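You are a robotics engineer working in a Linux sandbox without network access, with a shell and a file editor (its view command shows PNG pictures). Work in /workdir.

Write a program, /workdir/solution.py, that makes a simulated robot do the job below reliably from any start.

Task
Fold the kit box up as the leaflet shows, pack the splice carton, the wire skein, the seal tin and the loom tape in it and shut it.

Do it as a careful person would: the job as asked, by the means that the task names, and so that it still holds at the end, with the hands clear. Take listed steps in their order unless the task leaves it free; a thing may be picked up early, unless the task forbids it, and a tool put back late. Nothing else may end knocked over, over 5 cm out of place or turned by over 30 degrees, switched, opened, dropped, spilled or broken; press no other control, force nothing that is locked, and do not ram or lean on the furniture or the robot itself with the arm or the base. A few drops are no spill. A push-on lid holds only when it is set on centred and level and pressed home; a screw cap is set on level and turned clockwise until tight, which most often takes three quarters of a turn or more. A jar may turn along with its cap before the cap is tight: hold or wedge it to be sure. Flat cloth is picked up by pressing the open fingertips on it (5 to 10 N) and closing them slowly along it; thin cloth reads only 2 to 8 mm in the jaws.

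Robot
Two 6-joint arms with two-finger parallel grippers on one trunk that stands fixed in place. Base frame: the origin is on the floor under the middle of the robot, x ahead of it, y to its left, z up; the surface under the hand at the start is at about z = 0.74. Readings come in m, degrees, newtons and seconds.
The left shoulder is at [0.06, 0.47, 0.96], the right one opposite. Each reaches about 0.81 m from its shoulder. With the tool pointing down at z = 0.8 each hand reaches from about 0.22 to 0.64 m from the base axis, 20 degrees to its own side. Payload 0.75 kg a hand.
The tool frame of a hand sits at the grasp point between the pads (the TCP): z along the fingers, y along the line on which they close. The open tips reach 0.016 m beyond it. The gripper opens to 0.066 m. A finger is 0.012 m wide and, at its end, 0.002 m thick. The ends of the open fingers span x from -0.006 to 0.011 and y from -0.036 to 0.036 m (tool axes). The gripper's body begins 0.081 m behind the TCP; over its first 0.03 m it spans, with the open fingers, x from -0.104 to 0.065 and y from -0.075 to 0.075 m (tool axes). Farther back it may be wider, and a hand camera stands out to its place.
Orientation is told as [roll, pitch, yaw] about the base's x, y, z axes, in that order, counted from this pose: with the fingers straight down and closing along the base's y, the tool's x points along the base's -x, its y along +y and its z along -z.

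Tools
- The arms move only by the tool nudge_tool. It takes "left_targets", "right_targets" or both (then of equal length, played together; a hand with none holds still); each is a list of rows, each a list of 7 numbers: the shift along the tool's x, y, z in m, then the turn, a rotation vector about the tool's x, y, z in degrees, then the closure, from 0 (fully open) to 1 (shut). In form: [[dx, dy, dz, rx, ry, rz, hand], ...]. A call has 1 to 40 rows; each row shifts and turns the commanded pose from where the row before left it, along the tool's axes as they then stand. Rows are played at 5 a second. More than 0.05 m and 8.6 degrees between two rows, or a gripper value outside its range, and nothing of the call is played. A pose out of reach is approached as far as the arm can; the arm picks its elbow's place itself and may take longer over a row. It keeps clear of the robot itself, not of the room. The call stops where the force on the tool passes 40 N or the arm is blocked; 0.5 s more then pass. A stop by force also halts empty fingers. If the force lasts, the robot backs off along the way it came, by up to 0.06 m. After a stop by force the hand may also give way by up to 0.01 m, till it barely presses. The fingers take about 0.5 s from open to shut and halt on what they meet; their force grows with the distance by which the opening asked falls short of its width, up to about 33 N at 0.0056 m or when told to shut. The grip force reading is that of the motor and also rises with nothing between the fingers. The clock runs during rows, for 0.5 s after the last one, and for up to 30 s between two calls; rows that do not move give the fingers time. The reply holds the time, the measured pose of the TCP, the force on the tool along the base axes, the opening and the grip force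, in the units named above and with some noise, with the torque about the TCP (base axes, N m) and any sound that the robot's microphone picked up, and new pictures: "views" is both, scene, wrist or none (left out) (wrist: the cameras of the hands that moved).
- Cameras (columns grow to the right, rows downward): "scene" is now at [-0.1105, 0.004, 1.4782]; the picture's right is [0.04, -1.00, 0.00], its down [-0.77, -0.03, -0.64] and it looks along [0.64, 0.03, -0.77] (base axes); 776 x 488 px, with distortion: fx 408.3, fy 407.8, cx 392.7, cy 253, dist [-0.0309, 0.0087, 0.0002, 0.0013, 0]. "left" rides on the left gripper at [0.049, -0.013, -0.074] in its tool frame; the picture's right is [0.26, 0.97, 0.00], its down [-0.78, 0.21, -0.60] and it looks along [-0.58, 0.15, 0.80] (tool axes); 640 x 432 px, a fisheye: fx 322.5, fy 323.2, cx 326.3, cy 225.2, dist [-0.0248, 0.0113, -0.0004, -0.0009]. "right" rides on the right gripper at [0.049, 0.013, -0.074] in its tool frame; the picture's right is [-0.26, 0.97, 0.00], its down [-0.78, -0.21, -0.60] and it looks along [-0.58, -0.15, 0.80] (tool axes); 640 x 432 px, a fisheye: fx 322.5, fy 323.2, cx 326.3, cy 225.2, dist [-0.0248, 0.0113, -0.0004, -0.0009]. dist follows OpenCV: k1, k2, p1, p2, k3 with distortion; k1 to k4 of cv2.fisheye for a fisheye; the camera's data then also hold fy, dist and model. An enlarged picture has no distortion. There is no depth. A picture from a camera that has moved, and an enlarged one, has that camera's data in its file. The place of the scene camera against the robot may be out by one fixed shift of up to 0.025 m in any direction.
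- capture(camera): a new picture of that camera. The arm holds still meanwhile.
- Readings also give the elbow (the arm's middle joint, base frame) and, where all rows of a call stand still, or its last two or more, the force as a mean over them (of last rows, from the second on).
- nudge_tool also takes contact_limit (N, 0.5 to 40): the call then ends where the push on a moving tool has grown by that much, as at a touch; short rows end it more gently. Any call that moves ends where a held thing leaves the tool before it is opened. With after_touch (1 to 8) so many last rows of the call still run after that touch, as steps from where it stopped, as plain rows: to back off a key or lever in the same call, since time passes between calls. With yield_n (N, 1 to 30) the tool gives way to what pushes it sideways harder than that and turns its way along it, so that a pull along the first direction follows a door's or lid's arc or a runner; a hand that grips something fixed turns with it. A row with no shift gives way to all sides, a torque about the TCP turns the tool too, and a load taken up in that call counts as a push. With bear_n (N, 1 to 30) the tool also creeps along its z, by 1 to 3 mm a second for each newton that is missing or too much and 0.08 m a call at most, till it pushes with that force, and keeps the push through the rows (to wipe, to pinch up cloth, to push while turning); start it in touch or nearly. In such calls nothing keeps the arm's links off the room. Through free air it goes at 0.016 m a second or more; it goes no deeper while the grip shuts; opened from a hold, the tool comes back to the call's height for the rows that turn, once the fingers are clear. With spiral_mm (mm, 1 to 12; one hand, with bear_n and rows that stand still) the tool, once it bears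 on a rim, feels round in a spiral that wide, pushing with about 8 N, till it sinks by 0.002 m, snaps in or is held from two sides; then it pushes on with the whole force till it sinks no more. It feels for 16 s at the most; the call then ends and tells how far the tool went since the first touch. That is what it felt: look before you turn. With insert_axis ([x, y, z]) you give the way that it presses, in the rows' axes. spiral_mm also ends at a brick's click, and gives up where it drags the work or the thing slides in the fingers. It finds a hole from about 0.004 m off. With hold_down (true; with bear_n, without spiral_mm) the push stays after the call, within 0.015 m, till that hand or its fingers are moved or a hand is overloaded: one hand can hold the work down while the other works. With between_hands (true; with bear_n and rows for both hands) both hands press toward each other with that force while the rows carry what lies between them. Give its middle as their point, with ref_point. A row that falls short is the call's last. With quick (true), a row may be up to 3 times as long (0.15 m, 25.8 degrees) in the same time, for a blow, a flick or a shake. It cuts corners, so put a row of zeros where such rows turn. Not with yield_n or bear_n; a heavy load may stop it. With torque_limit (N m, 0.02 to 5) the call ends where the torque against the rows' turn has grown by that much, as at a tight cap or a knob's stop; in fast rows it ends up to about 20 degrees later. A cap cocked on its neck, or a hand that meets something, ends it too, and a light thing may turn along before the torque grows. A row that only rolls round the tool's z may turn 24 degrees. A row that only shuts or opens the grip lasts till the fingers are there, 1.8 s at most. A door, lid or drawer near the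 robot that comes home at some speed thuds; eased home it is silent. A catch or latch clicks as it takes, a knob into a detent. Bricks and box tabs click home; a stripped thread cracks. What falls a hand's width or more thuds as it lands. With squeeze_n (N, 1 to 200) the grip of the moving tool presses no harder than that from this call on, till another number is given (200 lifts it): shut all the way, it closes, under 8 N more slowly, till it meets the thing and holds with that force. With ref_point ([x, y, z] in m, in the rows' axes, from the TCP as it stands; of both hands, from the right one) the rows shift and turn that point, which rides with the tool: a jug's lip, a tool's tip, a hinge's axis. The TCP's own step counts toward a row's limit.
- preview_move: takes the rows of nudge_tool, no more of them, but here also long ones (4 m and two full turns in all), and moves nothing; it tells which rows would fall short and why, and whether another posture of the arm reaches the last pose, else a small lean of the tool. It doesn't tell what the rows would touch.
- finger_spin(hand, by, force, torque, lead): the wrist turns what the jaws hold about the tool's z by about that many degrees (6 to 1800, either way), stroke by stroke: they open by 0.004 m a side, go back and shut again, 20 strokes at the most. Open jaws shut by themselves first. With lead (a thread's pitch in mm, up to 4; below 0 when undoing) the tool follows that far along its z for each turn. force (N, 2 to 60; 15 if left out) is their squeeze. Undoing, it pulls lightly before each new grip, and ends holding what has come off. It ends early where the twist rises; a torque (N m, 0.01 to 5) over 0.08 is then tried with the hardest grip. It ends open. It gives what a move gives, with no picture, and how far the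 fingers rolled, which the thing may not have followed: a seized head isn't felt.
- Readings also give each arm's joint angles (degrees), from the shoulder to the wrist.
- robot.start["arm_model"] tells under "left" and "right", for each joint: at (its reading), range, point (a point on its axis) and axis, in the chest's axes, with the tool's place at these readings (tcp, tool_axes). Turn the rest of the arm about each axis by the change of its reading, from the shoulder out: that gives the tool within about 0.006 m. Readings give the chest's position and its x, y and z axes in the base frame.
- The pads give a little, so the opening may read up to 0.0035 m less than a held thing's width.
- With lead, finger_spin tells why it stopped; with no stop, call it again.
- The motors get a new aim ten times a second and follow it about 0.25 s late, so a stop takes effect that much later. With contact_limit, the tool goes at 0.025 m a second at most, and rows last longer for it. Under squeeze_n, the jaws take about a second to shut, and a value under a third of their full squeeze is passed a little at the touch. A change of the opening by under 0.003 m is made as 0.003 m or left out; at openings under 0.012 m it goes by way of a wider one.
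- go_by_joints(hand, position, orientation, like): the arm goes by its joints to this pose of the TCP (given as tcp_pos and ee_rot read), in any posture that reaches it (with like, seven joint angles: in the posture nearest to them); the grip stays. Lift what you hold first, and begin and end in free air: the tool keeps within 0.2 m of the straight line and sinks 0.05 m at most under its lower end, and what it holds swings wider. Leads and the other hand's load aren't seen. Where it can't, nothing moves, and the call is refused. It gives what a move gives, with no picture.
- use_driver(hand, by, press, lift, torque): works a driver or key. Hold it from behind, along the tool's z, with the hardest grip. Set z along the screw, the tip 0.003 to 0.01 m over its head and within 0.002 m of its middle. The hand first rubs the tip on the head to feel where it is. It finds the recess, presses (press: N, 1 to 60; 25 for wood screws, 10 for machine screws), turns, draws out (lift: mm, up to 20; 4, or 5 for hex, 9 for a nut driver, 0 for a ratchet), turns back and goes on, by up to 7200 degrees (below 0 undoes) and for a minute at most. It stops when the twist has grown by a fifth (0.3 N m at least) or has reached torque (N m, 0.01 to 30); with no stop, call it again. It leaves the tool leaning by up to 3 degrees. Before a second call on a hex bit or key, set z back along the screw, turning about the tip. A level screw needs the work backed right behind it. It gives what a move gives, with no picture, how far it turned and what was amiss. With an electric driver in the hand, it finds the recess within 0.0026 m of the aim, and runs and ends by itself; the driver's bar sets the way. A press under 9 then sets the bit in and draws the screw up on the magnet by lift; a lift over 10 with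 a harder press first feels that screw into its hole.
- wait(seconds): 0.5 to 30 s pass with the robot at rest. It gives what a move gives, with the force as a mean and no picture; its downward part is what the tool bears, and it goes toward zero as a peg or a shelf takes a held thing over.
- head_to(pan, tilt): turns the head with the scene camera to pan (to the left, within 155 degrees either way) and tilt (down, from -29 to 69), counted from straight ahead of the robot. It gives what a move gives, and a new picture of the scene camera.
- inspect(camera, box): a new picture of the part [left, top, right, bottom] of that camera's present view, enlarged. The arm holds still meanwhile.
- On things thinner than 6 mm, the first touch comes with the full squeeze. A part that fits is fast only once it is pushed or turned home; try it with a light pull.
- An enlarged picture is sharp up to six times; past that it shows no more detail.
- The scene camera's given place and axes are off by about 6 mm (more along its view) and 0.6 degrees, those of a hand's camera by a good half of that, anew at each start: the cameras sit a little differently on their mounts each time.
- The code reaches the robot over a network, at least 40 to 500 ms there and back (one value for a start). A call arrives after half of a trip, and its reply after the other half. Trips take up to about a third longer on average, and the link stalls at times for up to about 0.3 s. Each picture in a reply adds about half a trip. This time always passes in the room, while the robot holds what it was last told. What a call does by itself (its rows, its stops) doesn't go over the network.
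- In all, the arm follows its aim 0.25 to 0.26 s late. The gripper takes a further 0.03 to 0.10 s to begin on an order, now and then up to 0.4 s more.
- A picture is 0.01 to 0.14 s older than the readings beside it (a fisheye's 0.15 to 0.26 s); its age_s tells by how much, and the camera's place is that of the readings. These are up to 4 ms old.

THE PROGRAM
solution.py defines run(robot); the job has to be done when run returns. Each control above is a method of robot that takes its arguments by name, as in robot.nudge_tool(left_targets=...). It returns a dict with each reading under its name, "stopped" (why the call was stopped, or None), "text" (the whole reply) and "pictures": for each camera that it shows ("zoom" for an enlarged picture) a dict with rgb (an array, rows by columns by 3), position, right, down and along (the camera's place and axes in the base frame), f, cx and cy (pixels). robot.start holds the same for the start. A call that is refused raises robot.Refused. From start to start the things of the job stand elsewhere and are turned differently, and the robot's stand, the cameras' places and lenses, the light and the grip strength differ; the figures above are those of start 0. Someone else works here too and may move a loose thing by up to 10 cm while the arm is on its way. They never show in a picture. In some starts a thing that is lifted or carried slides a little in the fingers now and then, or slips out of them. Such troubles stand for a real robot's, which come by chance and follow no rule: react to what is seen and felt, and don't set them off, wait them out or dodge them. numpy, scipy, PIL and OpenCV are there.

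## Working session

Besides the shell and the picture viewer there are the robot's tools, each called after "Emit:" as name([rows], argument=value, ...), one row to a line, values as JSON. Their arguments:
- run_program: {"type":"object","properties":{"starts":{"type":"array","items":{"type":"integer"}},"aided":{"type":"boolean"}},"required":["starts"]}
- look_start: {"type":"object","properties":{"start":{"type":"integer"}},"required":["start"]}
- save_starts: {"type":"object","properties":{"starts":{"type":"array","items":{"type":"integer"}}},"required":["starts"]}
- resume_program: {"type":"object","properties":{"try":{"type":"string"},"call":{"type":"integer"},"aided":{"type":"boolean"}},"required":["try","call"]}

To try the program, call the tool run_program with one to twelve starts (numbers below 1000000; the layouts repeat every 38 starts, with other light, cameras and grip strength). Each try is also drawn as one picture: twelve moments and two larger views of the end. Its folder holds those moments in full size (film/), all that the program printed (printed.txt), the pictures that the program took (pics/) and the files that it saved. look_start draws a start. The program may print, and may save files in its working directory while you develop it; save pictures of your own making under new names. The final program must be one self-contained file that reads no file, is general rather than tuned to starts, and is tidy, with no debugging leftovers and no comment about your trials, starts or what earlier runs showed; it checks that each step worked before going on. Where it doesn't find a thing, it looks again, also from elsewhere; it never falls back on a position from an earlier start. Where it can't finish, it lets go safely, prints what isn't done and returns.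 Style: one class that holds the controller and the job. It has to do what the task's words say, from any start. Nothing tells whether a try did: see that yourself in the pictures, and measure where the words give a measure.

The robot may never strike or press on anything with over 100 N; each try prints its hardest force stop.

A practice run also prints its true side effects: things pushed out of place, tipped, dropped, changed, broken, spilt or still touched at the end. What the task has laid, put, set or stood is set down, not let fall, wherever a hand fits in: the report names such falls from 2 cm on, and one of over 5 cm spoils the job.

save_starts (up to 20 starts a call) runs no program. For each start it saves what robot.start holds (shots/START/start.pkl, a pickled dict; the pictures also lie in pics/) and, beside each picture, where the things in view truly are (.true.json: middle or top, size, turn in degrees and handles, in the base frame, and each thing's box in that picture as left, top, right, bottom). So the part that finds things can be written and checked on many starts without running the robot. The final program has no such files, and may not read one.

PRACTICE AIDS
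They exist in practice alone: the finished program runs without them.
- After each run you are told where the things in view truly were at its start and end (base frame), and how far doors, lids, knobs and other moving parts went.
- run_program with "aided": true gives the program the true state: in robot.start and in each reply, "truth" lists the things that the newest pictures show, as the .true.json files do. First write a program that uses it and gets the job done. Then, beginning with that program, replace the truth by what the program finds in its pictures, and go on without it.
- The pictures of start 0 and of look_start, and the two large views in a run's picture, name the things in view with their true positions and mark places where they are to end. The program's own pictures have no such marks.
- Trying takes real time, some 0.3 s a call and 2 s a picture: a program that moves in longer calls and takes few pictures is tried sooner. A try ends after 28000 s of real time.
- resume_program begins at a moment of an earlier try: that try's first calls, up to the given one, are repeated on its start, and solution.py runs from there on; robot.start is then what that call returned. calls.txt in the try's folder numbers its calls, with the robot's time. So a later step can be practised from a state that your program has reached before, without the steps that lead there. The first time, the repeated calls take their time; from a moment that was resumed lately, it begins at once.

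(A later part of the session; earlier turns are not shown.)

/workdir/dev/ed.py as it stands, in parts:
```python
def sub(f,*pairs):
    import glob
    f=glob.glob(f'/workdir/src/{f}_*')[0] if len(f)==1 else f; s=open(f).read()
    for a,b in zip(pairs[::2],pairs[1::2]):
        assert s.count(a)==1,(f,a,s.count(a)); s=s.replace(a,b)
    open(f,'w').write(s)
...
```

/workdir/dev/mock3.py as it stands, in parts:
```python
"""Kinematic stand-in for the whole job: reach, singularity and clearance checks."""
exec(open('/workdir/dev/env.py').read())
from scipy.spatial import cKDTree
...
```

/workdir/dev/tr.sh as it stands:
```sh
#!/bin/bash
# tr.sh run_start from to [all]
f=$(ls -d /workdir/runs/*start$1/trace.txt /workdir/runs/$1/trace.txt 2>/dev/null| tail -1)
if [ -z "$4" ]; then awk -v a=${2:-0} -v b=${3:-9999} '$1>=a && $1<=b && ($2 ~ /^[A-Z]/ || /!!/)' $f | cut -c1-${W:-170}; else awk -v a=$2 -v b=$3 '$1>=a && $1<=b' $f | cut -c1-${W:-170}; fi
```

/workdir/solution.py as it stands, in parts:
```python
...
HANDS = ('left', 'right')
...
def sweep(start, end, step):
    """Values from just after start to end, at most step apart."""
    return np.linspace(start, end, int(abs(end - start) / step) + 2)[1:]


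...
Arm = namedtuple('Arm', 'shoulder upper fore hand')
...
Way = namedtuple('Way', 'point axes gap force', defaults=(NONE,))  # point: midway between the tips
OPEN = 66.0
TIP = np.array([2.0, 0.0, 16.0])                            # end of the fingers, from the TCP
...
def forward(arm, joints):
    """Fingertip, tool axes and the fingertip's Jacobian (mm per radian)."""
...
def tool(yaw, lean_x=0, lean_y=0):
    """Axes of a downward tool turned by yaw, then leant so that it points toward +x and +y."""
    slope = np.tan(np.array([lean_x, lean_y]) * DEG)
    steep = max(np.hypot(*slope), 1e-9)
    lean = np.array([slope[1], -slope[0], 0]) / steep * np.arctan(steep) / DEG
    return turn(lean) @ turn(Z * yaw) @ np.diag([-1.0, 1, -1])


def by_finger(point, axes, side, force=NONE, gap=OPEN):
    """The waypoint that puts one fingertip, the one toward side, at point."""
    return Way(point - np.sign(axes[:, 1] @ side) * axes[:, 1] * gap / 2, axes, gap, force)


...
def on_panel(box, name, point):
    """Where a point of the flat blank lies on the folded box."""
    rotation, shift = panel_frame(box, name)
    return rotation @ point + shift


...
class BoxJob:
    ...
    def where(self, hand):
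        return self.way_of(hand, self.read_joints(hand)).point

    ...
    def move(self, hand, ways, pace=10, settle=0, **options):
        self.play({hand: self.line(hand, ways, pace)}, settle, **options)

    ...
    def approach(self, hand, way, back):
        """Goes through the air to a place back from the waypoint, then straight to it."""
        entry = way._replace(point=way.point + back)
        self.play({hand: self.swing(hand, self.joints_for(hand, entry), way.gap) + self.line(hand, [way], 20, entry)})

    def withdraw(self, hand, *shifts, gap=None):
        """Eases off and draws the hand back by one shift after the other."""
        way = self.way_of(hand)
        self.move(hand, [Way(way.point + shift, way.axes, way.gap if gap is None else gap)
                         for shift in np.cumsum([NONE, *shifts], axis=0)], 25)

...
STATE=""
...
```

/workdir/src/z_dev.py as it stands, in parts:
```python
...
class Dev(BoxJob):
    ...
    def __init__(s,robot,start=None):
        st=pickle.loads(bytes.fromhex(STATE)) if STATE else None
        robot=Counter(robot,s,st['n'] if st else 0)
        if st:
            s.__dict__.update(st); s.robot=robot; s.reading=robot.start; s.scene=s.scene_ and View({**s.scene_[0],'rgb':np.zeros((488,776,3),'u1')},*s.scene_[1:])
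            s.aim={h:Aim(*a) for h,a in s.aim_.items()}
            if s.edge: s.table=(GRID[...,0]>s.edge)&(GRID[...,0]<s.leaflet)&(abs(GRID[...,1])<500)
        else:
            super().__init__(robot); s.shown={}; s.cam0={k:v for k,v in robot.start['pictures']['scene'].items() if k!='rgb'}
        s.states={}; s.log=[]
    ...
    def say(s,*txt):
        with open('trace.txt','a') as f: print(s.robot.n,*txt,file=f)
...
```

```bash
cd /workdir && for r in 064 065 066 067 068 069 070; do echo == $r; sed -n '/^def run/,$p' runs/${r}_start23/solution.py | cut -c1-220 | head -40; cut -c1-200 runs/${r}_start23/printed.txt | head -30; done
```

```text
== 064
def run(robot):
    j=Dev(robot,23); F,B=j.front,j.rear
    def show():
        t=j.truth(); print('    ',[t.get(k) for k in('front wall','wall top','inner wall','near front ear','far front ear','near side','far side','tilt')],j.reading[F+'_finger_gap'],j.reading[F+'_finger_force'])
    show(); j.robot.capture(camera=B)
    w=j.way_of(F); w=w._replace(point=j.where(F)); b=j.way_of(B)
    for g in (13,10,7): j.move(F,[w._replace(gap=g)],settle=6); show()
    j.robot.capture(camera=B)
    for s in (3,6,12,30): j.move(F,[w._replace(gap=0)],settle=8,squeeze_n=s); show()
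    j.move(B,[b._replace(force=-26*Z)],settle=2); show()
    j.robot.capture(camera=B); j.robot.capture(camera=F)
     [90.5, 60.9, 118.6, None, None, 87.8, 87.9, 0] 0.0083 16.6
137 run r 28,-93,29 e1,2,0 F-2,-1,1 g13.3 | wT=69 iW=104 X=440 Y=-57
     [90.5, 69.2, 104.5, 90.0, None, 88.2, 88.3, 0] 0.0133 0.7
138 run r 28,-93,29 e1,2,0 F-5,-3,1 g11.2 | 
     [90.5, 69.2, 104.6, 90.0, None, 88.3, 88.3, 0] 0.0112 11.8
139 run r 28,-93,28 e1,2,0 F-5,-3,3 g11.2 | 
     [90.5, 69.2, 104.7, 90.0, None, 88.3, 88.3, 0] 0.0112 11.6
141 run r 28,-93,28 e1,2,0 F-4,-3,4 g11.2 | 
     [90.5, 69.2, 104.9, 90.0, None, 88.3, 88.3, 0] 0.0112 11.9
142 run r 28,-93,28 e1,2,0 F-5,-3,4 g11.0 | 
     [90.5, 69.1, 105.2, 90.0, None, 88.3, 88.3, 0] 0.011 11.5
143 run r 28,-93,28 e1,2,0 F-5,-3,4 g11.0 | 
     [90.5, 69.0, 105.4, 90.0, None, 88.3, 88.3, 0] 0.011 11.0
144 run r 28,-94,28 e1,1,-1 F-3,-1,5 g8.5 | wT=73 iW=108 YA=-1
     [90.5, 72.7, 107.5, 90.0, None, 88.5, 88.5, 0] 0.0085 22.2
145 run l -56,-81,31 e-4,3,-3 F1,-2,32 g39.6 | 
     [90.5, 73.2, 107.0, 90.0, None, 88.5, 88.5, 0] 0.0085 21.5
== 065
def run(robot):
    j=Dev(robot,23); F,B=j.front,j.rear
    def show():
        t=j.truth(); print('    ',[t.get(k) for k in('front wall','wall top','inner wall','near front ear','far front ear','near side','far side','tilt')],j.reading[F+'_finger_gap'],j.reading[F+'_finger_force'])
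    w=j.way_of(F); w=w._replace(point=j.where(F)); b=j.way_of(B)
    j.move(B,[b._replace(force=-16*Z)],settle=2); show()
    for g in (20,0,20): j.move(F,[w._replace(gap=g)],settle=6,squeeze_n=200); show()
    j.move(B,[b._replace(force=-24*Z)],settle=6); show()
    j.move(B,[b._replace(force=-5*Z)],settle=2); show()
    j.withdraw(B,30*Z+30*Y,100*Y+50*Z); show()
    j.withdraw(F,NONE,NONE,80*Z,gap=OPEN); j.wait(5); show()
146 run l -56,-82,32 e-4,2,-3 F1,0,11 g37.3 | 
     [90.5, 73.9, 106.3, 90.0, None, 88.5, 88.5, 0] 0.0085 21.5
147 run r 31,-95,28 e3,-1,0 F-2,-2,1 g20.5 | wT=75 iW=104
     [90.3, 75.0, 103.8, 89.8, None, 88.6, 88.6, 0] 0.0205 0.0
148 run r 30,-95,28 e2,-1,0 F-4,-2,1 g8.3 | iW=106
     [89.9, 74.6, 105.6, 89.6, None, 88.5, 88.6, 0] 0.0083 32.4
149 run r 30,-95,28 e2,-1,0 F-1,-1,3 g19.1 | wT=56 iW=103 Y=-62
     [88.7, 56.4, 103.2, 89.5, None, 87.4, 87.4, 0] 0.0191 2.2
150 run l -58,-73,12 e-6,12,-23 F4,-6,23 g32.9 | 
     [88.8, 56.6, 103.5, 89.5, None, 87.3, 87.3, 0] 0.0189 2.0
151 run l -58,-75,15 e-6,9,-20 F-1,1,-4 g36.4 | 
     [88.9, 57.3, 103.8, 89.5, None, 87.1, 87.2, 1] 0.0189 1.4
152 withdr l -86,-26,22 e0,0,0 F0,-2,-2 g36.2 !!['stops so far: 1', 'stopped in row 8 (left hand): the arm was blocked (hand on something outside); the commanded pose is now the measured one'] | iW=11
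Traceback (most recent call last):
  File "solution.py", line 542, in run
    j.withdraw(B,30*Z+30*Y,100*Y+50*Z); show()
    ~~~~~~~~~~^^^^^^^^^^^^^^^^^^^^^^^^
  File "solution.py", line 295, in withdraw
    self.move(hand, [Way(way.point + shift, way.axes, way.gap if gap is None else gap)
    ~~~~~~~~~^^^^^^^^^^^^^^^^^^^^^^^^^^^^^^^^^^^^^^^^^^^^^^^^^^^^^^^^^^^^^^^^^^^^^^^^^
  File "solution.py", line 285, in move
    self.play({hand: self.line(hand, ways, pace)}, settle, **options)
    ~~~~~~~~~^^^^^^^^^^^^^^^^^^^^^^^^^^^^^^^^^^^^^^^^^^^^^^^^^^^^^^^^
  File "solution.py", line 510, in play
== 066
def run(robot):
    j=Dev(robot,23); F,B=j.front,j.rear
    def show():
        t=j.truth(); print('    ',[t.get(k) for k in('front wall','wall top','inner wall','near front ear','far front ear','near side','far side')],j.reading[F+'_finger_force'])
    def raising(front,force):
        point=on_panel({'front wall':front,'wall top':0,'inner wall':0},'inner wall',-196*Y-2*Z)-14*Z
        return by_finger(point,tool(0,0,25),Y,force*Y,0)
    def L(y,z,lean,gap,force): return by_finger(np.array([0,y,z]),tool(0,0,lean),Y,force,gap)
    rest=j.box['front wall']; first=raising(rest,0)
    j.approach(F,first._replace(point=first.point-12*Y),30*Z-10*Y)
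    j.move(F,[first]+[raising(f,1) for f in sweep(rest,90,8)])
    j.move(F,[L(-80,80,30,66,2*Y),L(-68,68,35,66,Y-3*Z),L(-63,55,40,66,-4*Z)]); show()
    j.move(F,[L(-68,40,50,54,-4*Z)]); show()
    j.move(F,[L(-76,41,50,40,-6*Z)]); show()
    for f in (12,17,22): j.move(F,[L(-76,41,50,40,Y-f*Z)],settle=2); show()
    j.robot.capture(camera=F); j.wait(2)
    j.move(F,[L(-76,41,50,40,-3*Z),L(-73,33,25,30,-2*Z)]); show()
    j.move(F,[L(-78,27,0,22,-2*Z)]); show()
    for g in(0,0,20,0): j.move(F,[Way(np.array([0,-93.1,26]),tool(0),g)],settle=4); show()
    j.withdraw(F,NONE,NONE,70*Z,gap=OPEN); show(); j.pic((0,-80,30),40)
116 run r -1,-101,85 e-1,-3,-2 F-3,-4,1 g0.0 | iW=5 wT=18 fW=78 ffE=86
117 run r -1,-87,34 e-1,1,0 F0,2,6 g66.1 | wT=76 fW=88 iW=13 nfE=95 ffE=102 nS=86 fS=86
     [88.3, 76.2, 13.4, 95.0, 101.9, 86.5, 86.2] 1.1
118 run r 0,-84,25 e0,1,6 F-4,-4,18 g54.7 | fW=84 wT=91 iW=20 nfE=89 ffE=95 nS=90 fS=92
     [83.9, 90.9, 20.2, 89.3, 94.8, 89.9, 91.5] 2.6
119 run r -2,-84,26 e-2,5,0 F5,7,2 g40.7 | wT=84 iW=42 ffE=89
     [84.9, 83.6, 42.4, 89.3, 89.4, 89.9, 91.2] 3.3
120 run r -2,-87,22 e-2,2,-3 F6,5,11 g41.4 | fW=86 iW=54
     [86.0, 82.3, 53.5, 89.4, 89.4, 89.9, 90.8] 6.1
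121 run r -3,-87,21 e-3,1,-5 F10,8,13 g42.1 | iW=57
     [86.9, 84.1, 57.2, 89.4, 89.5, 89.9, 90.8] 7.2
122 run r -3,-88,21 e-3,1,-5 F11,10,20 g42.5 | wT=86
     [87.1, 85.5, 56.2, 89.4, 89.5, 89.9, 90.8] 9.3
125 run r -2,-86,25 e0,0,0 F0,0,-1 g29.2 !!['stopped in row 8 (right hand): the held thing left the tool; the commanded pose is now the measured one'] | fW=88 wT=88 iW=54 fS=89
Traceback (most recent call last):
  File "solution.py", line 549, in run
    j.move(F,[L(-76,41,50,40,-3*Z),L(-73,33,25,30,-2*Z)]); show()
    ~~~~~~^^^^^^^^^^^^^^^^^^^^^^^^^^^^^^^^^^^^^^^^^^^^^^^
  File "solution.py", line 285, in move
    self.play({hand: self.line(hand, ways, pace)}, settle, **options)
    ~~~~~~~~~^^^^^^^^^^^^^^^^^^^^^^^^^^^^^^^^^^^^^^^^^^^^^^^^^^^^^^^^
  File "solution.py", line 510, in play
    try: super().play(paths,settle,**kw)
         ~~~~~~~~~~~~^^^^^^^^^^^^^^^^^^^
  File "solution.py", line 282, in play
    raise RuntimeError(f'a move was cut short ({self.reading["stopped"]})')
== 067
def run(robot):
    j=Dev(robot,23); F,B=j.front,j.rear
    def show():
        t=j.truth(); print('    ',[t.get(k) for k in('front wall','wall top','inner wall','near front ear','far front ear','near side','far side')],j.reading[F+'_finger_force'])
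    def L(y,z,lean,gap,force): return by_finger(np.array([0,y,z]),tool(0,0,lean),Y,force,gap)
    def mv(*a,**k):
        try: j.move(*a,**k)
        except RuntimeError: j.move(*a,**k)
        show()
    mv(F,[L(-78,27,0,22,-2*Z)])
    for g in(0,0,20,0): mv(F,[Way(np.array([0,-93.1,26]),tool(0),g)],settle=4)
    j.withdraw(F,NONE,NONE,70*Z,gap=OPEN); show(); j.pic((0,-80,30),40)
126 mv r -3,-88,25 e0,0,0 F-1,-2,1 g18.0 !!['stopped in row 3 (right hand): the held thing left the tool; the commanded pose is now the measured one'] | wT=94 iW=67
127 mv r -1,-89,26 e-1,0,-1 F-3,-3,4 g20.5 | iW=62 Y=-54
     [88.6, 93.9, 62.4, None, 89.6, 89.6, 89.5] 2.3
128 mv r 0,-89,28 e0,4,2 F3,4,0 g16.0 | wT=87 iW=76
     [88.6, 87.1, 76.2, None, 89.5, 89.0, 89.0] 32.7
129 mv r 0,-89,28 e0,4,2 F2,3,1 g15.8 | 
     [88.6, 86.3, 77.3, None, 89.5, 89.0, 88.9] 31.5
130 mv r 0,-89,29 e0,4,3 F2,3,0 g20.9 | wT=84 iW=70
     [88.1, 84.3, 69.5, None, 89.5, 88.7, 88.7] 3.5
131 mv r 1,-91,29 e1,3,3 F1,1,1 g14.9 | iW=79
     [88.6, 85.4, 78.7, None, 89.5, 88.9, 88.8] 32.6
     [50.1, 52.2, 42.9, None, 82.4, 84.3, 79.5] 0.1
133 pic | iW=43 wT=52 fW=50 ffE=82 nfE=87 nS=84 fS=80 Y=-58
== 068
def run(robot):
    j=Dev(robot,23); F,B=j.front,j.rear
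    def show():
        t=j.truth(); print('    ',[t.get(k) for k in('front wall','wall top','inner wall')],j.reading[F+'_finger_force'])
    def L(y,z,lean,gap,force): return by_finger(np.array([0,y,z]),tool(0,0,lean),Y,force,gap)
    def mv(*a,**k):
        try: j.move(*a,**k)
        except RuntimeError: j.move(*a,**k)
        show()
    mv(F,[L(-74,24,0,32,-2*Y-2*Z),L(-72,16,0,40,-3*Y-2*Z)])
    mv(F,[L(-80,16,0,40,-4*Y)],settle=1)
    mv(F,[L(-88,18,0,40,-5*Y)],settle=2)
    mv(F,[L(-88,18,0,40,-8*Y)],settle=2)
    mv(F,[L(-88,16,0,40,-8*Y-6*Z)],settle=2)
    mv(F,[L(-80,16,0,40,NONE)],settle=2)
    j.withdraw(F,70*Z); show()
    w=Way(np.array([0,-91,52.]),tool(90),50)
    j.approach(F,w._replace(point=w.point+10*Z),30*Z)
    for f in (5,10,20): mv(F,[w._replace(force=-f*Z)],settle=2)
    j.withdraw(F,70*Z); show(); j.pic((0,-80,30),40)
128 mv r 5,-102,12 e5,-10,-4 F2,1,1 g39.8 | iW=57 wT=81 X=431 Y=-76
     [86.6, 81.2, 57.3] 8.0
129 mv r 7,-111,12 e7,-11,-4 F2,4,-3 g40.9 | iW=59 fW=84 wT=72 X=433 Y=-87
     [84.2, 71.8, 59.3] 3.6
130 mv r 9,-124,13 e9,-16,-5 F3,3,-3 g40.9 | nbE=73 X=435 Y=-100 TI=2
     [84.2, 71.7, 59.2] 4.1
131 mv r 13,-136,12 e13,-28,-6 F-1,-1,0 g40.5 | nbE=61 X=439 Y=-112
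     [84.3, 71.8, 59.9] 2.7
132 mv r 13,-138,5 e0,0,0 F1,0,2 g40.0 !!['stopped in row 4 (right hand): the held thing left the tool; the commanded pose is now the measured one'] | wT=73 nbE=66 TI=0
133 mv r 11,-139,6 e11,-31,-10 F2,2,6 g40.3 | X=437 Y=-114 YA=-4
     [84.5, 73.3, 58.0] 2.1
134 mv r 4,-105,19 e4,-5,3 F1,-2,-1 g41.8 | iW=57 bW=3 wT=71 X=431 Y=-82 TI=4
     [83.0, 70.6, 56.8] 9.7
     [75.9, 51.0, 71.3] 30.1
136 approa r 16,-111,90 e0,0,0 F1,0,1 g49.7 !!['stops so far: 1', 'stopped in row 11 (right hand): the arm was blocked; the commanded pose is now the measured one'] | iW=27 wT=21 bW=1 fW=49 fS=78 nS=8
Traceback (most recent call last):
  File "solution.py", line 550, in run
    j.approach(F,w._replace(point=w.point+10*Z),30*Z)
    ~~~~~~~~~~^^^^^^^^^^^^^^^^^^^^^^^^^^^^^^^^^^^^^^^
  File "solution.py", line 290, in approach
    self.play({hand: self.swing(hand, self.joints_for(hand, entry), way.gap) + self.line(hand, [way], 20, entry)})
    ~~~~~~~~~^^^^^^^^^^^^^^^^^^^^^^^^^^^^^^^^^^^^^^^^^^^^^^^^^^^^^^^^^^^^^^^^^^^^^^^^^^^^^^^^^^^^^^^^^^^^^^^^^^^^^
  File "solution.py", line 510, in play
    try: super().play(paths,settle,**kw)
         ~~~~~~~~~~~~^^^^^^^^^^^^^^^^^^^
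  File "solution.py", line 282, in play
== 069
def run(robot):
    j=Dev(robot,23); F,B=j.front,j.rear
    def show():
        t=j.truth(); print('    ',[t.get(k) for k in('front wall','wall top','inner wall')],j.reading[F+'_finger_force'])
    def mv(*a,**k):
        try: j.move(*a,**k)
        except RuntimeError: j.move(*a,**k)
        show()
    mv(F,[Way(np.array([0,-85,24]),tool(0),28),Way(np.array([0,-85,13]),tool(0,0,-5),28)])
    for g in(0,0,14): mv(F,[Way(np.array([0,-93.1,13]),tool(0,0,-5),g)],settle=4)
    j.withdraw(F,NONE,NONE,70*Z,gap=OPEN); show()
    if j.truth().get('front wall',90)>80:
        w=Way(np.array([0,-91,52.]),tool(90),50)
        j.approach(F,w._replace(point=w.point+10*Z),30*Z)
        for f in (5,10,20): mv(F,[w._replace(force=-f*Z)],settle=2)
        j.withdraw(F,70*Z); show()
    j.pic((0,-80,30),40)
128 mv r 3,-85,17 e3,0,4 F-2,-3,5 g28.1 | iW=59 X=431
     [88.6, 94.8, 59.3] 1.5
129 mv r 3,-90,17 e3,3,4 F2,2,1 g8.5 | iW=109 fW=90 wT=71 nS=88 Y=-50
     [90.4, 71.1, 109.1] 32.9
130 mv r 3,-90,18 e3,3,5 F1,2,0 g8.5 | 
     [90.4, 71.1, 109.1] 33.1
131 mv r 3,-90,18 e3,3,5 F2,2,0 g14.9 | iW=99 wT=73 Y=-53
     [89.1, 72.8, 99.1] 4.9
     [51.3, 51.3, 57.3] 0.0
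133 pic | iW=57 wT=51 fW=51 nfE=87 nS=84 fS=81
== 070
def run(robot):
    j=Dev(robot,23); F,B=j.front,j.rear
    def show():
        t=j.truth(); print('    ',[t.get(k) for k in('front wall','wall top','inner wall')],j.reading[F+'_finger_force'])
    def mv(*a,**k):
        try: j.move(*a,**k)
        except RuntimeError: j.move(*a,**k)
        show()
    p=j.where(F)
    mv(F,[Way(p,tool(0),0)],settle=5,squeeze_n=6)
    for f in (4,8,12,16): mv(F,[Way(p,tool(0),0,-f*Z)],settle=2)
    mv(F,[Way(p,tool(0),0,-12*Z)],settle=5,squeeze_n=3)
    j.withdraw(F,NONE,NONE,70*Z,gap=OPEN); show()
    if j.truth().get('front wall',90)>80:
        w=Way(np.array([0,-91,52.]),tool(90),50)
        j.approach(F,w._replace(point=w.point+10*Z),30*Z)
        for f in (5,10,20): mv(F,[w._replace(force=-f*Z)],settle=2)
        j.withdraw(F,70*Z); show()
    j.pic((0,-80,30),40)
130 mv r 4,-90,18 e1,0,0 F2,2,-2 g8.8 | 
     [89.9, 71.4, 108.7] 7.4
131 mv r 4,-90,18 e1,0,0 F0,0,8 g8.8 | iW=107 wT=74
     [89.9, 73.5, 106.7] 8.0
132 mv r 3,-91,14 e-1,-1,-4 F2,2,9 g9.0 !!['heard: click, click'] | iW=100 wT=81
     [89.6, 80.6, 99.9] 6.6
133 mv r 1,-92,11 e-2,-2,-7 F2,3,10 g9.2 | Y=-52
     [89.6, 80.7, 99.7] 7.3
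134 mv r -1,-94,6 e-4,-4,-12 F2,4,9 g9.2 | X=429 Y=-54
     [89.6, 81.0, 99.4] 6.2
135 mv r -3,-95,5 e-6,-5,-12 F0,2,-2 g9.2 | Y=-55
     [89.6, 81.0, 99.4] 3.7
     [89.5, 80.5, 98.5] 0.1
138 mv r -1,-92,53 e-1,-1,1 F1,0,15 g51.1 | iW=98
     [90.5, 81.2, 97.8] 0.1
139 mv r -1,-92,53 e-1,-1,1 F2,0,17 g50.8 | wT=84 iW=96
     [90.2, 83.5, 95.6] 0.1
140 mv r -1,-92,53 e-1,-1,1 F5,4,30 g50.4 | wT=90 iW=89
     [89.6, 90.2, 89.0] 0.0
     [89.4, 90.2, 88.9] 0.0
142 pic | X=428
```

```bash
cd /workdir && cat dev/ed.py && cat > dev/mk2.py <<'E'
import sys,pickle,glob,os
L=[]
for run,call in zip(sys.argv[1::2],sys.argv[2::2]):
    f=open(glob.glob(f'/workdir/runs/{run}/states.pkl')[0],'rb'); S={}
    while f.peek(1): S.update(pickle.load(f))
    L.append(S[int(call)])
st=pickle.dumps(L).hex() if L else ''
src=''.join(open(f).read() for f in sorted(glob.glob('/workdir/src/[a-x]_*.py')))
open('/workdir/solution.py','w').write(src+f'\nSTATE="{st}"\n'+open('/workdir/src/z_dev.py').read()+sys.stdin.read())
import runpy; runpy.run_path('/workdir/solution.py'); print('built')
E
python3 - <<'E'
import sys; sys.path.insert(0,'/workdir/dev')
from ed import *
sub('z',"st=pickle.loads(bytes.fromhex(STATE)) if STATE else None",
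"st=min(pickle.loads(bytes.fromhex(STATE)),key=lambda t:sum(np.linalg.norm((lambda f:f[0]-f[1]@TIP)(forward(Arm(*t['arm_'][h]),t['meas'][h]))-1000*np.array(robot.start[h+'_tcp_pos'])) for h in HANDS)) if STATE else None")
E
cat > dev/exp.py <<'E'
class Exp(Dev):
    def roll_front(self, hand):
        def raising(fold, force, back=0):
            end = on_panel({'front wall': fold, 'wall top': 0, 'inner wall': 0}, 'inner wall', -196 * Y - 2 * Z)
            return leading(end[1] - back, end[2] - 16, 25, min(fold,32), force * Y)
        def leading(y, z, lean, gap, force):
            return by_finger(y * Y + z * Z, tool(0, 0, lean), Y, force, gap)
        rest = self.box['front wall']
        self.approach(hand, raising(rest, 0, 12), 30 * Z - 10 * Y)
        self.move(hand, [raising(rest, 0)] + [raising(fold, 1) for fold in sweep(rest, 90, 8)])
        self.move(hand, [leading(-79, 70, 35, 32, 3 * Y-Z)])
        self.move(hand, [leading(-80, 60, 38, 32, Y - 4*Z)])
        self.move(hand, [leading(-80, 50, 40, 32, - 7*Z)],settle=6)
        self.move(hand, [leading(-73, 46, 35, 32, - 6*Z)])
        self.move(hand, [leading(-71, 33, 20, 28, - 4*Z)])
        self.move(hand, [leading(-71, 22, 0, 28, - 2*Z),leading(-71, 10, 0, 28, - 2*Z)])
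    def seat_tabs(self,hand):
        for i in range(3):
            self.move(hand, [Way(-93 * Y + 10 * Z, tool(0), 0)], settle=6)
            self.say('grip',self.reading[hand+'_finger_force'])
            if self.reading[hand+'_finger_gap']<0.0096: break
            self.move(hand, [Way(-91 * Y + 9 * Z, tool(0), 20)], settle=2)
        point = self.where(hand)
        self.move(hand, [Way(point, tool(0), 0)] * 5, squeeze_n=10)
        for push in (8,14,20): self.move(hand, [Way(point, tool(0), 0, -push * Z)], settle=2)
        self.move(hand, [Way(self.where(hand), tool(0), OPEN)], settle=3, squeeze_n=200)
        self.withdraw(hand, 70 * Z)
def run(robot):
    j=Exp(robot); j.roll_front(j.front); j.seat_tabs(j.front)
E
python3 dev/mk2.py 084_start20 211 084_start7 183 084_start31 213 < dev/exp.py
```

```text
def sub(f,*pairs):
    import glob
    f=glob.glob(f'/workdir/src/{f}_*')[0] if len(f)==1 else f; s=open(f).read()
    for a,b in zip(pairs[::2],pairs[1::2]):
        assert s.count(a)==1,(f,a,s.count(a)); s=s.replace(a,b)
    open(f,'w').write(s)
def redef(text):
    """Replaces the function or method that text defines."""
    import glob,re
    text=text.strip('\n')+'\n'; head=re.match(r'( *)def \w+\(',text)
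    for f in sorted(glob.glob('/workdir/src/[a-x]_*')):
        s=open(f).read(); m=re.search('^'+re.escape(head[0])+r'.*\n(?:\n*'+head[1]+r' +.*\n)*',s,re.M)
        if m: open(f,'w').write(s[:m.start()]+text+s[m.end():]); return
    raise SystemExit('no '+head[0])
built
```

Emit:
resume_program(try="runs/084_start20", call=211, aided=true)

```text
start 20: the program crashed; ended at 459 s after 7 calls; force stops 1, the hardest at 45 N; side effects: rk box is still touched; rk box inner is still touched; picture: runs/085_start20/film.png
truly, at the start (base frame, m): kit box middle [0.363, 0.013, 0.741], turned 20.0 degrees; splice carton middle [0.351, -0.427, 0.75], turned -143.0 degrees; kit box inside top [0.362, 0.015, 0.743], turned 20.0 degrees; wire skein middle [0.363, 0.453, 0.749], turned 68.0 degrees; seal tin middle [0.287, -0.22, 0.749], turned -70.0 degrees; loom tape middle [0.522, -0.259, 0.749], turned 163.0 degrees; kit box back wall middle [0.321, 0.127, 0.741], turned to 0.0 degrees (shut 90.0, open 0.0); kit box inner wall middle [0.422, -0.151, 0.741], turned to 0.0 degrees (shut 90.0, open 0.0); kit box wall top middle [0.413, -0.126, 0.741], turned to 0.0 degrees (shut 90.0, open 0.0); kit box left front ear middle [0.296, -0.141, 0.741], turned to -0.0 degrees (shut 90.0, open 0.0); kit box front wall middle [0.404, -0.1, 0.741], turned to -0.0 degrees (shut 90.0, open 0.0); kit box left back ear middle [0.213, 0.087, 0.741], turned to 0.0 degrees (shut 90.0, open 0.0); kit box left side middle [0.254, -0.026, 0.741], turned to 0.0 degrees (shut 90.0, open 0.0); kit box right back ear middle [0.43, 0.166, 0.741], turned to 0.0 degrees (shut 90.0, open 0.0); kit box right side middle [0.471, 0.053, 0.741], turned to 0.0 degrees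 (shut 90.0, open 0.0); kit box lid middle [0.282, 0.236, 0.741], turned to 0.0 degrees (shut 90.0, open 0.0)
truly, at the end (base frame, m): kit box middle [0.382, -0.044, 0.741], turned 1.0 degrees; splice carton middle [0.351, -0.427, 0.75], turned -143.0 degrees; kit box inside top [0.382, -0.042, 0.743], turned 1.0 degrees; wire skein middle [0.606, 0.446, 0.749], turned 81.0 degrees; seal tin middle [0.436, -0.395, 0.749], turned -96.0 degrees; loom tape middle [0.519, -0.396, 0.749], turned 160.0 degrees; kit box wall top middle [0.383, -0.133, 0.791], turned to 59.0 degrees (shut 90.0, open 0.0); kit box inner wall middle [0.383, -0.107, 0.799], turned to 8.8 degrees (shut 90.0, open 0.0); kit box front wall middle [0.383, -0.138, 0.766], turned to 95.3 degrees (shut 90.0, open 0.0); kit box back wall middle [0.381, 0.077, 0.742], turned to 0.1 degrees (shut 90.0, open 0.0); kit box left back ear middle [0.311, 0.048, 0.771], turned to 91.2 degrees (shut 90.0, open 0.0); kit box right front ear middle [0.455, -0.122, 0.771], turned to 120.4 degrees (shut 90.0, open 0.0); kit box right back ear middle [0.452, 0.053, 0.771], turned to 83.9 degrees (shut 90.0, open 0.0); kit box left front ear middle [0.311, -0.123, 0.77], turned to 121.2 degrees (shut 90.0, open 0.0); kit box left side middle [0.285, -0.045, 0.765], turned to 77.6 degrees (shut 90.0, open 0.0); kit box right side middle [0.479, -0.043, 0.765], turned to 76.9 degrees (shut 90.0, open 0.0)
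truly, parts that move: kit box back wall turns from 90 (shut) to 0 (open) degrees: 0 at the start, 0 to 0.4 on the way, 0.1 at the end; kit box inner wall turns from 90 (shut) to 0 (open) degrees: 0 at the start, 0 to 12.5 on the way, 8.8 at the end; kit box wall top turns from 90 (shut) to 0 (open) degrees: 0 at the start, -0.1 to 59 on the way, 59 at the end; kit box left front ear turns from 90 (shut) to 0 (open) degrees: -0 at the start, -21.6 to 149.9 on the way, 121.2 at the end; kit box front wall turns from 90 (shut) to 0 (open) degrees: -0 at the start, -0 to 95.6 on the way, 95.3 at the end; kit box left back ear turns from 90 (shut) to 0 (open) degrees: 0 at the start, -20.2 to 161.2 on the way, 91.2 at the end; kit box left side turns from 90 (shut) to 0 (open) degrees: 0 at the start, 0 to 143.4 on the way, 77.6 at the end; kit box right back ear turns from 90 (shut) to 0 (open) degrees: 0 at the start, -6.3 to 149.2 on the way, 83.9 at the end
Traceback (most recent call last):
  File "solution.py", line 1468, in run
    j=Exp(robot); j.roll_front(j.front); j.seat_tabs(j.front)
                  ~~~~~~~~~~~~^^^^^^^^^
  File "solution.py", line 1454, in roll_front
    self.move(hand, [leading(-71, 33, 20, 28, - 4*Z)])
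    ~~~~~~~~~^^^^^^^^^^^^^^^^^^^^^^^^^^^^^^^^^^^^^^^^^
  File "solution.py", line 564, in move
    self.play({hand: self.line(hand, ways, pace)}, settle, **options)
    ~~~~~~~~~^^^^^^^^^^^^^^^^^^^^^^^^^^^^^^^^^^^^^^^^^^^^^^^^^^^^^^^^
  File "solution.py", line 1397, in play
    try: super().play(paths,settle,**kw)
         ~~~~~~~~~~~~^^^^^^^^^^^^^^^^^^^
  File "solution.py", line 554, in play
    raise RuntimeError(f'a move was cut short ({stopped})')
RuntimeError: a move was cut short (stopped in row 3 (right hand): the force on the tool passed its limit at 45 N (the readings are from after the stop); the commanded pose is now the measured one)
```

Emit:
resume_program(try="runs/084_start7", call=183, aided=true)

```text
start 7: the program crashed; ended at 406 s after 9 calls; force stops 1, the hardest at 40 N; side effects: rk box is still touched; rk box front is still touched; rk box inner is still touched; picture: runs/086_start7/film.png
truly, at the start (base frame, m): kit box middle [0.482, 0.149, 0.741], turned 167.0 degrees; splice carton middle [0.591, -0.21, 0.75], turned -167.0 degrees; kit box inside top [0.481, 0.147, 0.743], turned 167.0 degrees; wire skein middle [0.396, 0.413, 0.749], turned 136.0 degrees; seal tin middle [0.525, -0.34, 0.749], turned 68.0 degrees; loom tape middle [0.363, -0.283, 0.749], turned 13.0 degrees; kit box right side middle [0.369, 0.176, 0.741], turned to 0.0 degrees (shut 90.0, open 0.0); kit box right front ear middle [0.398, 0.295, 0.741], turned to -0.0 degrees (shut 90.0, open 0.0); kit box right back ear middle [0.341, 0.059, 0.741], turned to 0.0 degrees (shut 90.0, open 0.0); kit box front wall middle [0.51, 0.267, 0.741], turned to -0.0 degrees (shut 90.0, open 0.0); kit box back wall middle [0.453, 0.032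, 0.741], turned to 0.0 degrees (shut 90.0, open 0.0); kit box wall top middle [0.516, 0.293, 0.741], turned to 0.0 degrees (shut 90.0, open 0.0); kit box right lid wing middle [0.323, -0.059, 0.741], turned to 0.0 degrees (shut 90.0, open 0.0); kit box lid flap middle [0.401, -0.189, 0.741], turned to 0.0 degrees (shut 90.0, open 0.0); kit box inner wall middle [0.522, 0.319, 0.741], turned to 0.0 degrees (shut 90.0, open 0.0); kit box lid middle [0.427, -0.081, 0.741], turned to 0.0 degrees (shut 90.0, open 0.0)
truly, at the end (base frame, m): kit box middle [0.417, 0.037, 0.741], turned 178.0 degrees; splice carton middle [0.629, -0.403, 0.75], turned 166.0 degrees; kit box inside top [0.416, 0.035, 0.743], turned 178.0 degrees; wire skein middle [0.396, 0.413, 0.749], turned 136.0 degrees; seal tin middle [0.551, -0.474, 0.749], turned 40.0 degrees; loom tape middle [0.619, -0.309, 0.749], turned -7.0 degrees; kit box wall top middle [0.42, 0.13, 0.79], turned to 88.7 degrees (shut 90.0, open 0.0); kit box inner wall middle [0.419, 0.103, 0.786], turned to 9.6 degrees (shut 90.0, open 0.0); kit box front wall middle [0.42, 0.133, 0.766], turned to 90.7 degrees (shut 90.0, open 0.0); kit box back wall middle [0.412, -0.084, 0.741], turned to 0.0 degrees (shut 90.0, open 0.0); kit box right back ear middle [0.349, -0.053, 0.766], turned to 91.6 degrees (shut 90.0, open 0.0); kit box left front ear middle [0.483, 0.119, 0.765], turned to 109.2 degrees (shut 90.0, open 0.0); kit box left back ear middle [0.477, -0.061, 0.765], turned to 84.9 degrees (shut 90.0, open 0.0); kit box right front ear middle [0.357, 0.129, 0.766], turned to 96.4 degrees (shut 90.0, open 0.0); kit box right side middle [0.325, 0.04, 0.766], turned to 89.6 degrees (shut 90.0, open 0.0); kit box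 left side middle [0.507, 0.034, 0.766], turned to 91.6 degrees (shut 90.0, open 0.0)
truly, parts that move: kit box right side turns from 90 (shut) to 0 (open) degrees: 0 at the start, 0 to 142.4 on the way, 89.6 at the end; kit box right front ear turns from 90 (shut) to 0 (open) degrees: -0 at the start, -19.1 to 155.7 on the way, 96.4 at the end; kit box right back ear turns from 90 (shut) to 0 (open) degrees: 0 at the start, -17.3 to 162 on the way, 91.6 at the end; kit box front wall turns from 90 (shut) to 0 (open) degrees: -0 at the start, -0 to 93.5 on the way, 90.7 at the end; kit box back wall turns from 90 (shut) to 0 (open) degrees: 0 at the start, 0 to 0 on the way, 0 at the end; kit box wall top turns from 90 (shut) to 0 (open) degrees: 0 at the start, -0.1 to 90.7 on the way, 88.7 at the end; kit box right lid wing turns from 90 (shut) to 0 (open) degrees: 0 at the start, 0 to 0 on the way, 0 at the end; kit box lid flap turns from 90 (shut) to 0 (open) degrees: 0 at the start, 0 to 0 on the way, 0 at the end
Traceback (most recent call last):
  File "solution.py", line 1468, in run
    j=Exp(robot); j.roll_front(j.front); j.seat_tabs(j.front)
                  ~~~~~~~~~~~~^^^^^^^^^
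  File "solution.py", line 1455, in roll_front
    self.move(hand, [leading(-71, 22, 0, 28, - 2*Z),leading(-71, 10, 0, 28, - 2*Z)])
    ~~~~~~~~~^^^^^^^^^^^^^^^^^^^^^^^^^^^^^^^^^^^^^^^^^^^^^^^^^^^^^^^^^^^^^^^^^^^^^^^
  File "solution.py", line 564, in move
    self.play({hand: self.line(hand, ways, pace)}, settle, **options)
    ~~~~~~~~~^^^^^^^^^^^^^^^^^^^^^^^^^^^^^^^^^^^^^^^^^^^^^^^^^^^^^^^^
  File "solution.py", line 1397, in play
    try: super().play(paths,settle,**kw)
         ~~~~~~~~~~~~^^^^^^^^^^^^^^^^^^^
  File "solution.py", line 554, in play
    raise RuntimeError(f'a move was cut short ({stopped})')
RuntimeError: a move was cut short (stopped in row 5 (left hand): the force on the tool passed its limit at 40 N (the readings are from after the stop); the commanded pose is now the measured one)
```

```bash
cd /workdir; W=150 dev/tr.sh 20 209 252 a; echo; W=150 dev/tr.sh 7 181 230 a
```

```text
212   approac r 3,-208,19 e3,3,2 F-2,-1,1 g23.0 | 
213   roll_fr r 1,-113,80 e1,0,2 F-2,-3,0 g32.0 | iW=5 wT=6 fW=86 ffE=89 nfE=89
214   roll_fr r 2,-89,66 e2,4,5 F0,-4,5 g32.0 | iW=12 wT=21 fW=95 ffE=117 nfE=124 nS=78
215   roll_fr r 2,-90,56 e2,2,6 F-1,-2,10 g33.1 | wT=31 ffE=119
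216   roll_fr r 2,-89,47 e2,3,7 F1,2,14 g34.2 | wT=55 iW=10 ffE=116 nfE=115 nS=77
217   roll_fr r 2,-88,48 e2,-2,11 F-9,-11,19 g32.8 | ffE=121 nfE=117
218   roll_fr r 5,-84,51 e0,0,0 F0,-1,5 g28.1 !!['stopped in row 3 (right hand): the force on the tool passed its limit at 45 N (the readings are from

184   approac l -2,-209,19 e-2,2,1 F-2,1,1 g22.9 | 
185   roll_fr l -1,-113,78 e-1,0,0 F-2,3,0 g32.2 | iW=6 wT=7 fW=86 ffE=88 nfE=89
186   roll_fr l 0,-87,65 e0,5,4 F0,3,5 g32.5 | iW=13 wT=27 fW=94 ffE=104 nfE=126
187   roll_fr l -1,-86,55 e-1,7,4 F1,-1,9 g33.8 | wT=44 nfE=112
188   roll_fr l -1,-88,42 e-1,4,2 F2,-2,10 g34.1 | wT=79 fW=85 nfE=92 ffE=106 nS=86 fS=86
189   roll_fr l -1,-87,38 e-1,-1,1 F-3,4,13 g33.5 | wT=91 iW=11 ffE=108 nfE=94 nS=90 fS=92
191   roll_fr l 2,-83,42 e2,1,14 F-11,11,26 g28.5 | fW=90 nfE=96 X=416 Y=38
192   roll_fr l 3,-83,47 e0,0,0 F0,1,7 g26.7 !!['stopped in row 5 (left hand): the force on the tool passed its limit at 40 N (the readings are from a
```

```bash
cd /workdir && python3 - <<'E'
import re
s=open('dev/exp.py').read()
a=s.index("        self.move(hand, [leading(-79, 70"); b=s.index("    def seat_tabs")
s=s[:a]+'''        self.move(hand, [leading(-82, 89, 30, 44, 2*Y),leading(-67, 79, 35, 56, Y-Z)])
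        self.move(hand, [leading(-63, 64, 35, 56, - 3*Z)])
        self.move(hand, [leading(-65, 48, 35, 56, - 5*Z)],settle=6)
        self.move(hand, [leading(-65, 35, 30, 40, - 4*Z)])
        self.move(hand, [leading(-70, 25, 15, 30, - 3*Z)])
        self.move(hand, [leading(-71, 10, 0, 28, - 2*Z)])
'''+s[b:]
s=s.replace("end[2] - 16, 25, min(fold,32)","end[2] - np.interp(fold,(50,80),(16,10)), 25, min(fold,40)")
s=s.replace("    j=Exp(robot); j.roll_front(j.front); j.seat_tabs(j.front)","    j=Exp(robot)\n    with suppress(RuntimeError): j.roll_front(j.front); j.seat_tabs(j.front)")
open('dev/exp.py','w').write(s)
E
python3 dev/mk2.py 084_start20 211 084_start7 183 084_start31 213 < dev/exp.py
```

```text
built
```

Emit:
resume_program(try="runs/084_start20", call=211, aided=true)

```text
start 20: the program ran to its end; ended at 474 s after 16 calls; force stops 0; side effects: rk box is still touched; picture: runs/087_start20/film.png
truly, at the start (base frame, m): kit box middle [0.363, 0.013, 0.741], turned 20.0 degrees; splice carton middle [0.351, -0.427, 0.75], turned -143.0 degrees; kit box inside top [0.362, 0.015, 0.743], turned 20.0 degrees; wire skein middle [0.363, 0.453, 0.749], turned 68.0 degrees; seal tin middle [0.287, -0.22, 0.749], turned -70.0 degrees; loom tape middle [0.522, -0.259, 0.749], turned 163.0 degrees; kit box back wall middle [0.321, 0.127, 0.741], turned to 0.0 degrees (shut 90.0, open 0.0); kit box inner wall middle [0.422, -0.151, 0.741], turned to 0.0 degrees (shut 90.0, open 0.0); kit box wall top middle [0.413, -0.126, 0.741], turned to 0.0 degrees (shut 90.0, open 0.0); kit box left front ear middle [0.296, -0.141, 0.741], turned to -0.0 degrees (shut 90.0, open 0.0); kit box front wall middle [0.404, -0.1, 0.741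], turned to -0.0 degrees (shut 90.0, open 0.0); kit box left back ear middle [0.213, 0.087, 0.741], turned to 0.0 degrees (shut 90.0, open 0.0); kit box left side middle [0.254, -0.026, 0.741], turned to 0.0 degrees (shut 90.0, open 0.0); kit box right back ear middle [0.43, 0.166, 0.741], turned to 0.0 degrees (shut 90.0, open 0.0); kit box right side middle [0.471, 0.053, 0.741], turned to 0.0 degrees (shut 90.0, open 0.0); kit box lid middle [0.282, 0.236, 0.741], turned to 0.0 degrees (shut 90.0, open 0.0)
truly, at the end (base frame, m): kit box middle [0.38, -0.046, 0.741], turned 0.0 degrees; splice carton middle [0.351, -0.427, 0.75], turned -143.0 degrees; kit box inside top [0.38, -0.045, 0.743], turned 0.0 degrees; wire skein middle [0.606, 0.446, 0.749], turned 81.0 degrees; seal tin middle [0.436, -0.395, 0.749], turned -96.0 degrees; loom tape middle [0.519, -0.396, 0.749], turned 160.0 degrees; kit box wall top middle [0.38, -0.14, 0.79], turned to 74.6 degrees (shut 90.0, open 0.0); kit box back wall middle [0.38, 0.074, 0.742], turned to 0.0 degrees (shut 90.0, open 0.0); kit box inner wall middle [0.38, -0.136, 0.768], turned to 104.2 degrees (shut 90.0, open 0.0); kit box front wall middle [0.38, -0.143, 0.766], turned to 89.6 degrees (shut 90.0, open 0.0); kit box left back ear middle [0.315, 0.046, 0.766], turned to 91.2 degrees (shut 90.0, open 0.0); kit box right back ear middle [0.446, 0.05, 0.766], turned to 83.9 degrees (shut 90.0, open 0.0); kit box left front ear middle [0.317, -0.14, 0.766], turned to 89.6 degrees (shut 90.0, open 0.0); kit box right front ear middle [0.443, -0.14, 0.766], turned to 89.6 degrees (shut 90.0, open 0.0); kit box left side middle [0.288, -0.046, 0.766], turned to 88.5 degrees (shut 90.0, open 0.0); kit box right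 side middle [0.472, -0.046, 0.766], turned to 88.5 degrees (shut 90.0, open 0.0)
truly, parts that move: kit box back wall turns from 90 (shut) to 0 (open) degrees: 0 at the start, 0 to 0 on the way, 0 at the end; kit box inner wall turns from 90 (shut) to 0 (open) degrees: 0 at the start, 0 to 108.4 on the way, 104.2 at the end; kit box wall top turns from 90 (shut) to 0 (open) degrees: 0 at the start, 0 to 87 on the way, 74.6 at the end; kit box left front ear turns from 90 (shut) to 0 (open) degrees: -0 at the start, -0 to 107.9 on the way, 89.6 at the end; kit box front wall turns from 90 (shut) to 0 (open) degrees: -0 at the start, -0 to 92.3 on the way, 89.6 at the end; kit box left back ear turns from 90 (shut) to 0 (open) degrees: 0 at the start, 0 to 91.3 on the way, 91.2 at the end; kit box left side turns from 90 (shut) to 0 (open) degrees: 0 at the start, 0 to 90.4 on the way, 88.5 at the end; kit box right back ear turns from 90 (shut) to 0 (open) degrees: 0 at the start, 0 to 83.9 on the way, 83.9 at the end
```

Emit:
resume_program(try="runs/084_start7", call=183, aided=true)

```text
start 7: the program ran to its end; ended at 420 s after 17 calls; force stops 0; side effects: rk box is still touched; picture: runs/088_start7/film.png
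truly, at the start (base frame, m): kit box middle [0.482, 0.149, 0.741], turned 167.0 degrees; splice carton middle [0.591, -0.21, 0.75], turned -167.0 degrees; kit box inside top [0.481, 0.147, 0.743], turned 167.0 degrees; wire skein middle [0.396, 0.413, 0.749], turned 136.0 degrees; seal tin middle [0.525, -0.34, 0.749], turned 68.0 degrees; loom tape middle [0.363, -0.283, 0.749], turned 13.0 degrees; kit box right side middle [0.369, 0.176, 0.741], turned to 0.0 degrees (shut 90.0, open 0.0); kit box right front ear middle [0.398, 0.295, 0.741], turned to -0.0 degrees (shut 90.0, open 0.0); kit box right back ear middle [0.341, 0.059, 0.741], turned to 0.0 degrees (shut 90.0, open 0.0); kit box front wall middle [0.51, 0.267, 0.741], turned to -0.0 degrees (shut 90.0, open 0.0); kit box back wall middle [0.453, 0.032, 0.741], turned to 0.0 degrees (shut 90.0, open 0.0); kit box wall top middle [0.516, 0.293, 0.741], turned to 0.0 degrees (shut 90.0, open 0.0); kit box right lid wing middle [0.323, -0.059, 0.741], turned to 0.0 degrees (shut 90.0, open 0.0); kit box lid flap middle [0.401, -0.189, 0.741], turned to 0.0 degrees (shut 90.0, open 0.0); kit box inner wall middle [0.522, 0.319, 0.741], turned to 0.0 degrees (shut 90.0, open 0.0); kit box lid middle [0.427, -0.081, 0.741], turned to 0.0 degrees (shut 90.0, open 0.0)
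truly, at the end (base frame, m): kit box middle [0.415, 0.025, 0.741], turned 178.0 degrees; splice carton middle [0.629, -0.403, 0.75], turned 166.0 degrees; kit box inside top [0.415, 0.023, 0.743], turned 178.0 degrees; wire skein middle [0.396, 0.413, 0.749], turned 136.0 degrees; loom tape middle [0.619, -0.309, 0.749], turned -7.0 degrees; kit box wall top middle [0.418, 0.118, 0.79], turned to 77.4 degrees (shut 90.0, open 0.0); kit box front wall middle [0.418, 0.121, 0.766], turned to 89.5 degrees (shut 90.0, open 0.0); kit box inner wall middle [0.418, 0.114, 0.767], turned to 101.5 degrees (shut 90.0, open 0.0); kit box back wall middle [0.412, -0.096, 0.741], turned to 0.0 degrees (shut 90.0, open 0.0); kit box right back ear middle [0.347, -0.066, 0.766], turned to 91.2 degrees (shut 90.0, open 0.0); kit box left back ear middle [0.478, -0.073, 0.766], turned to 84.6 degrees (shut 90.0, open 0.0); kit box right front ear middle [0.355, 0.12, 0.766], turned to 89.6 degrees (shut 90.0, open 0.0); kit box left front ear middle [0.481, 0.116, 0.766], turned to 89.6 degrees (shut 90.0, open 0.0); kit box right side middle [0.323, 0.027, 0.766], turned to 88.6 degrees (shut 90.0, open 0.0); kit box left side middle [0.507, 0.022, 0.766], turned to 88.6 degrees (shut 90.0, open 0.0); kit box lid middle [0.408, -0.212, 0.741], turned to -0.0 degrees (shut 90.0, open 0.0)
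truly, parts that move: kit box right side turns from 90 (shut) to 0 (open) degrees: 0 at the start, 0 to 88.7 on the way, 88.6 at the end; kit box right front ear turns from 90 (shut) to 0 (open) degrees: -0 at the start, -0 to 111.4 on the way, 89.6 at the end; kit box right back ear turns from 90 (shut) to 0 (open) degrees: 0 at the start, 0 to 91.6 on the way, 91.2 at the end; kit box front wall turns from 90 (shut) to 0 (open) degrees: -0 at the start, -0 to 92.4 on the way, 89.5 at the end; kit box back wall turns from 90 (shut) to 0 (open) degrees: 0 at the start, 0 to 0.7 on the way, 0 at the end; kit box wall top turns from 90 (shut) to 0 (open) degrees: 0 at the start, 0 to 85.6 on the way, 77.4 at the end; kit box right lid wing turns from 90 (shut) to 0 (open) degrees: 0 at the start, 0 to 0 on the way, 0 at the end; kit box lid flap turns from 90 (shut) to 0 (open) degrees: 0 at the start, 0 to 0 on the way, 0 at the end
```

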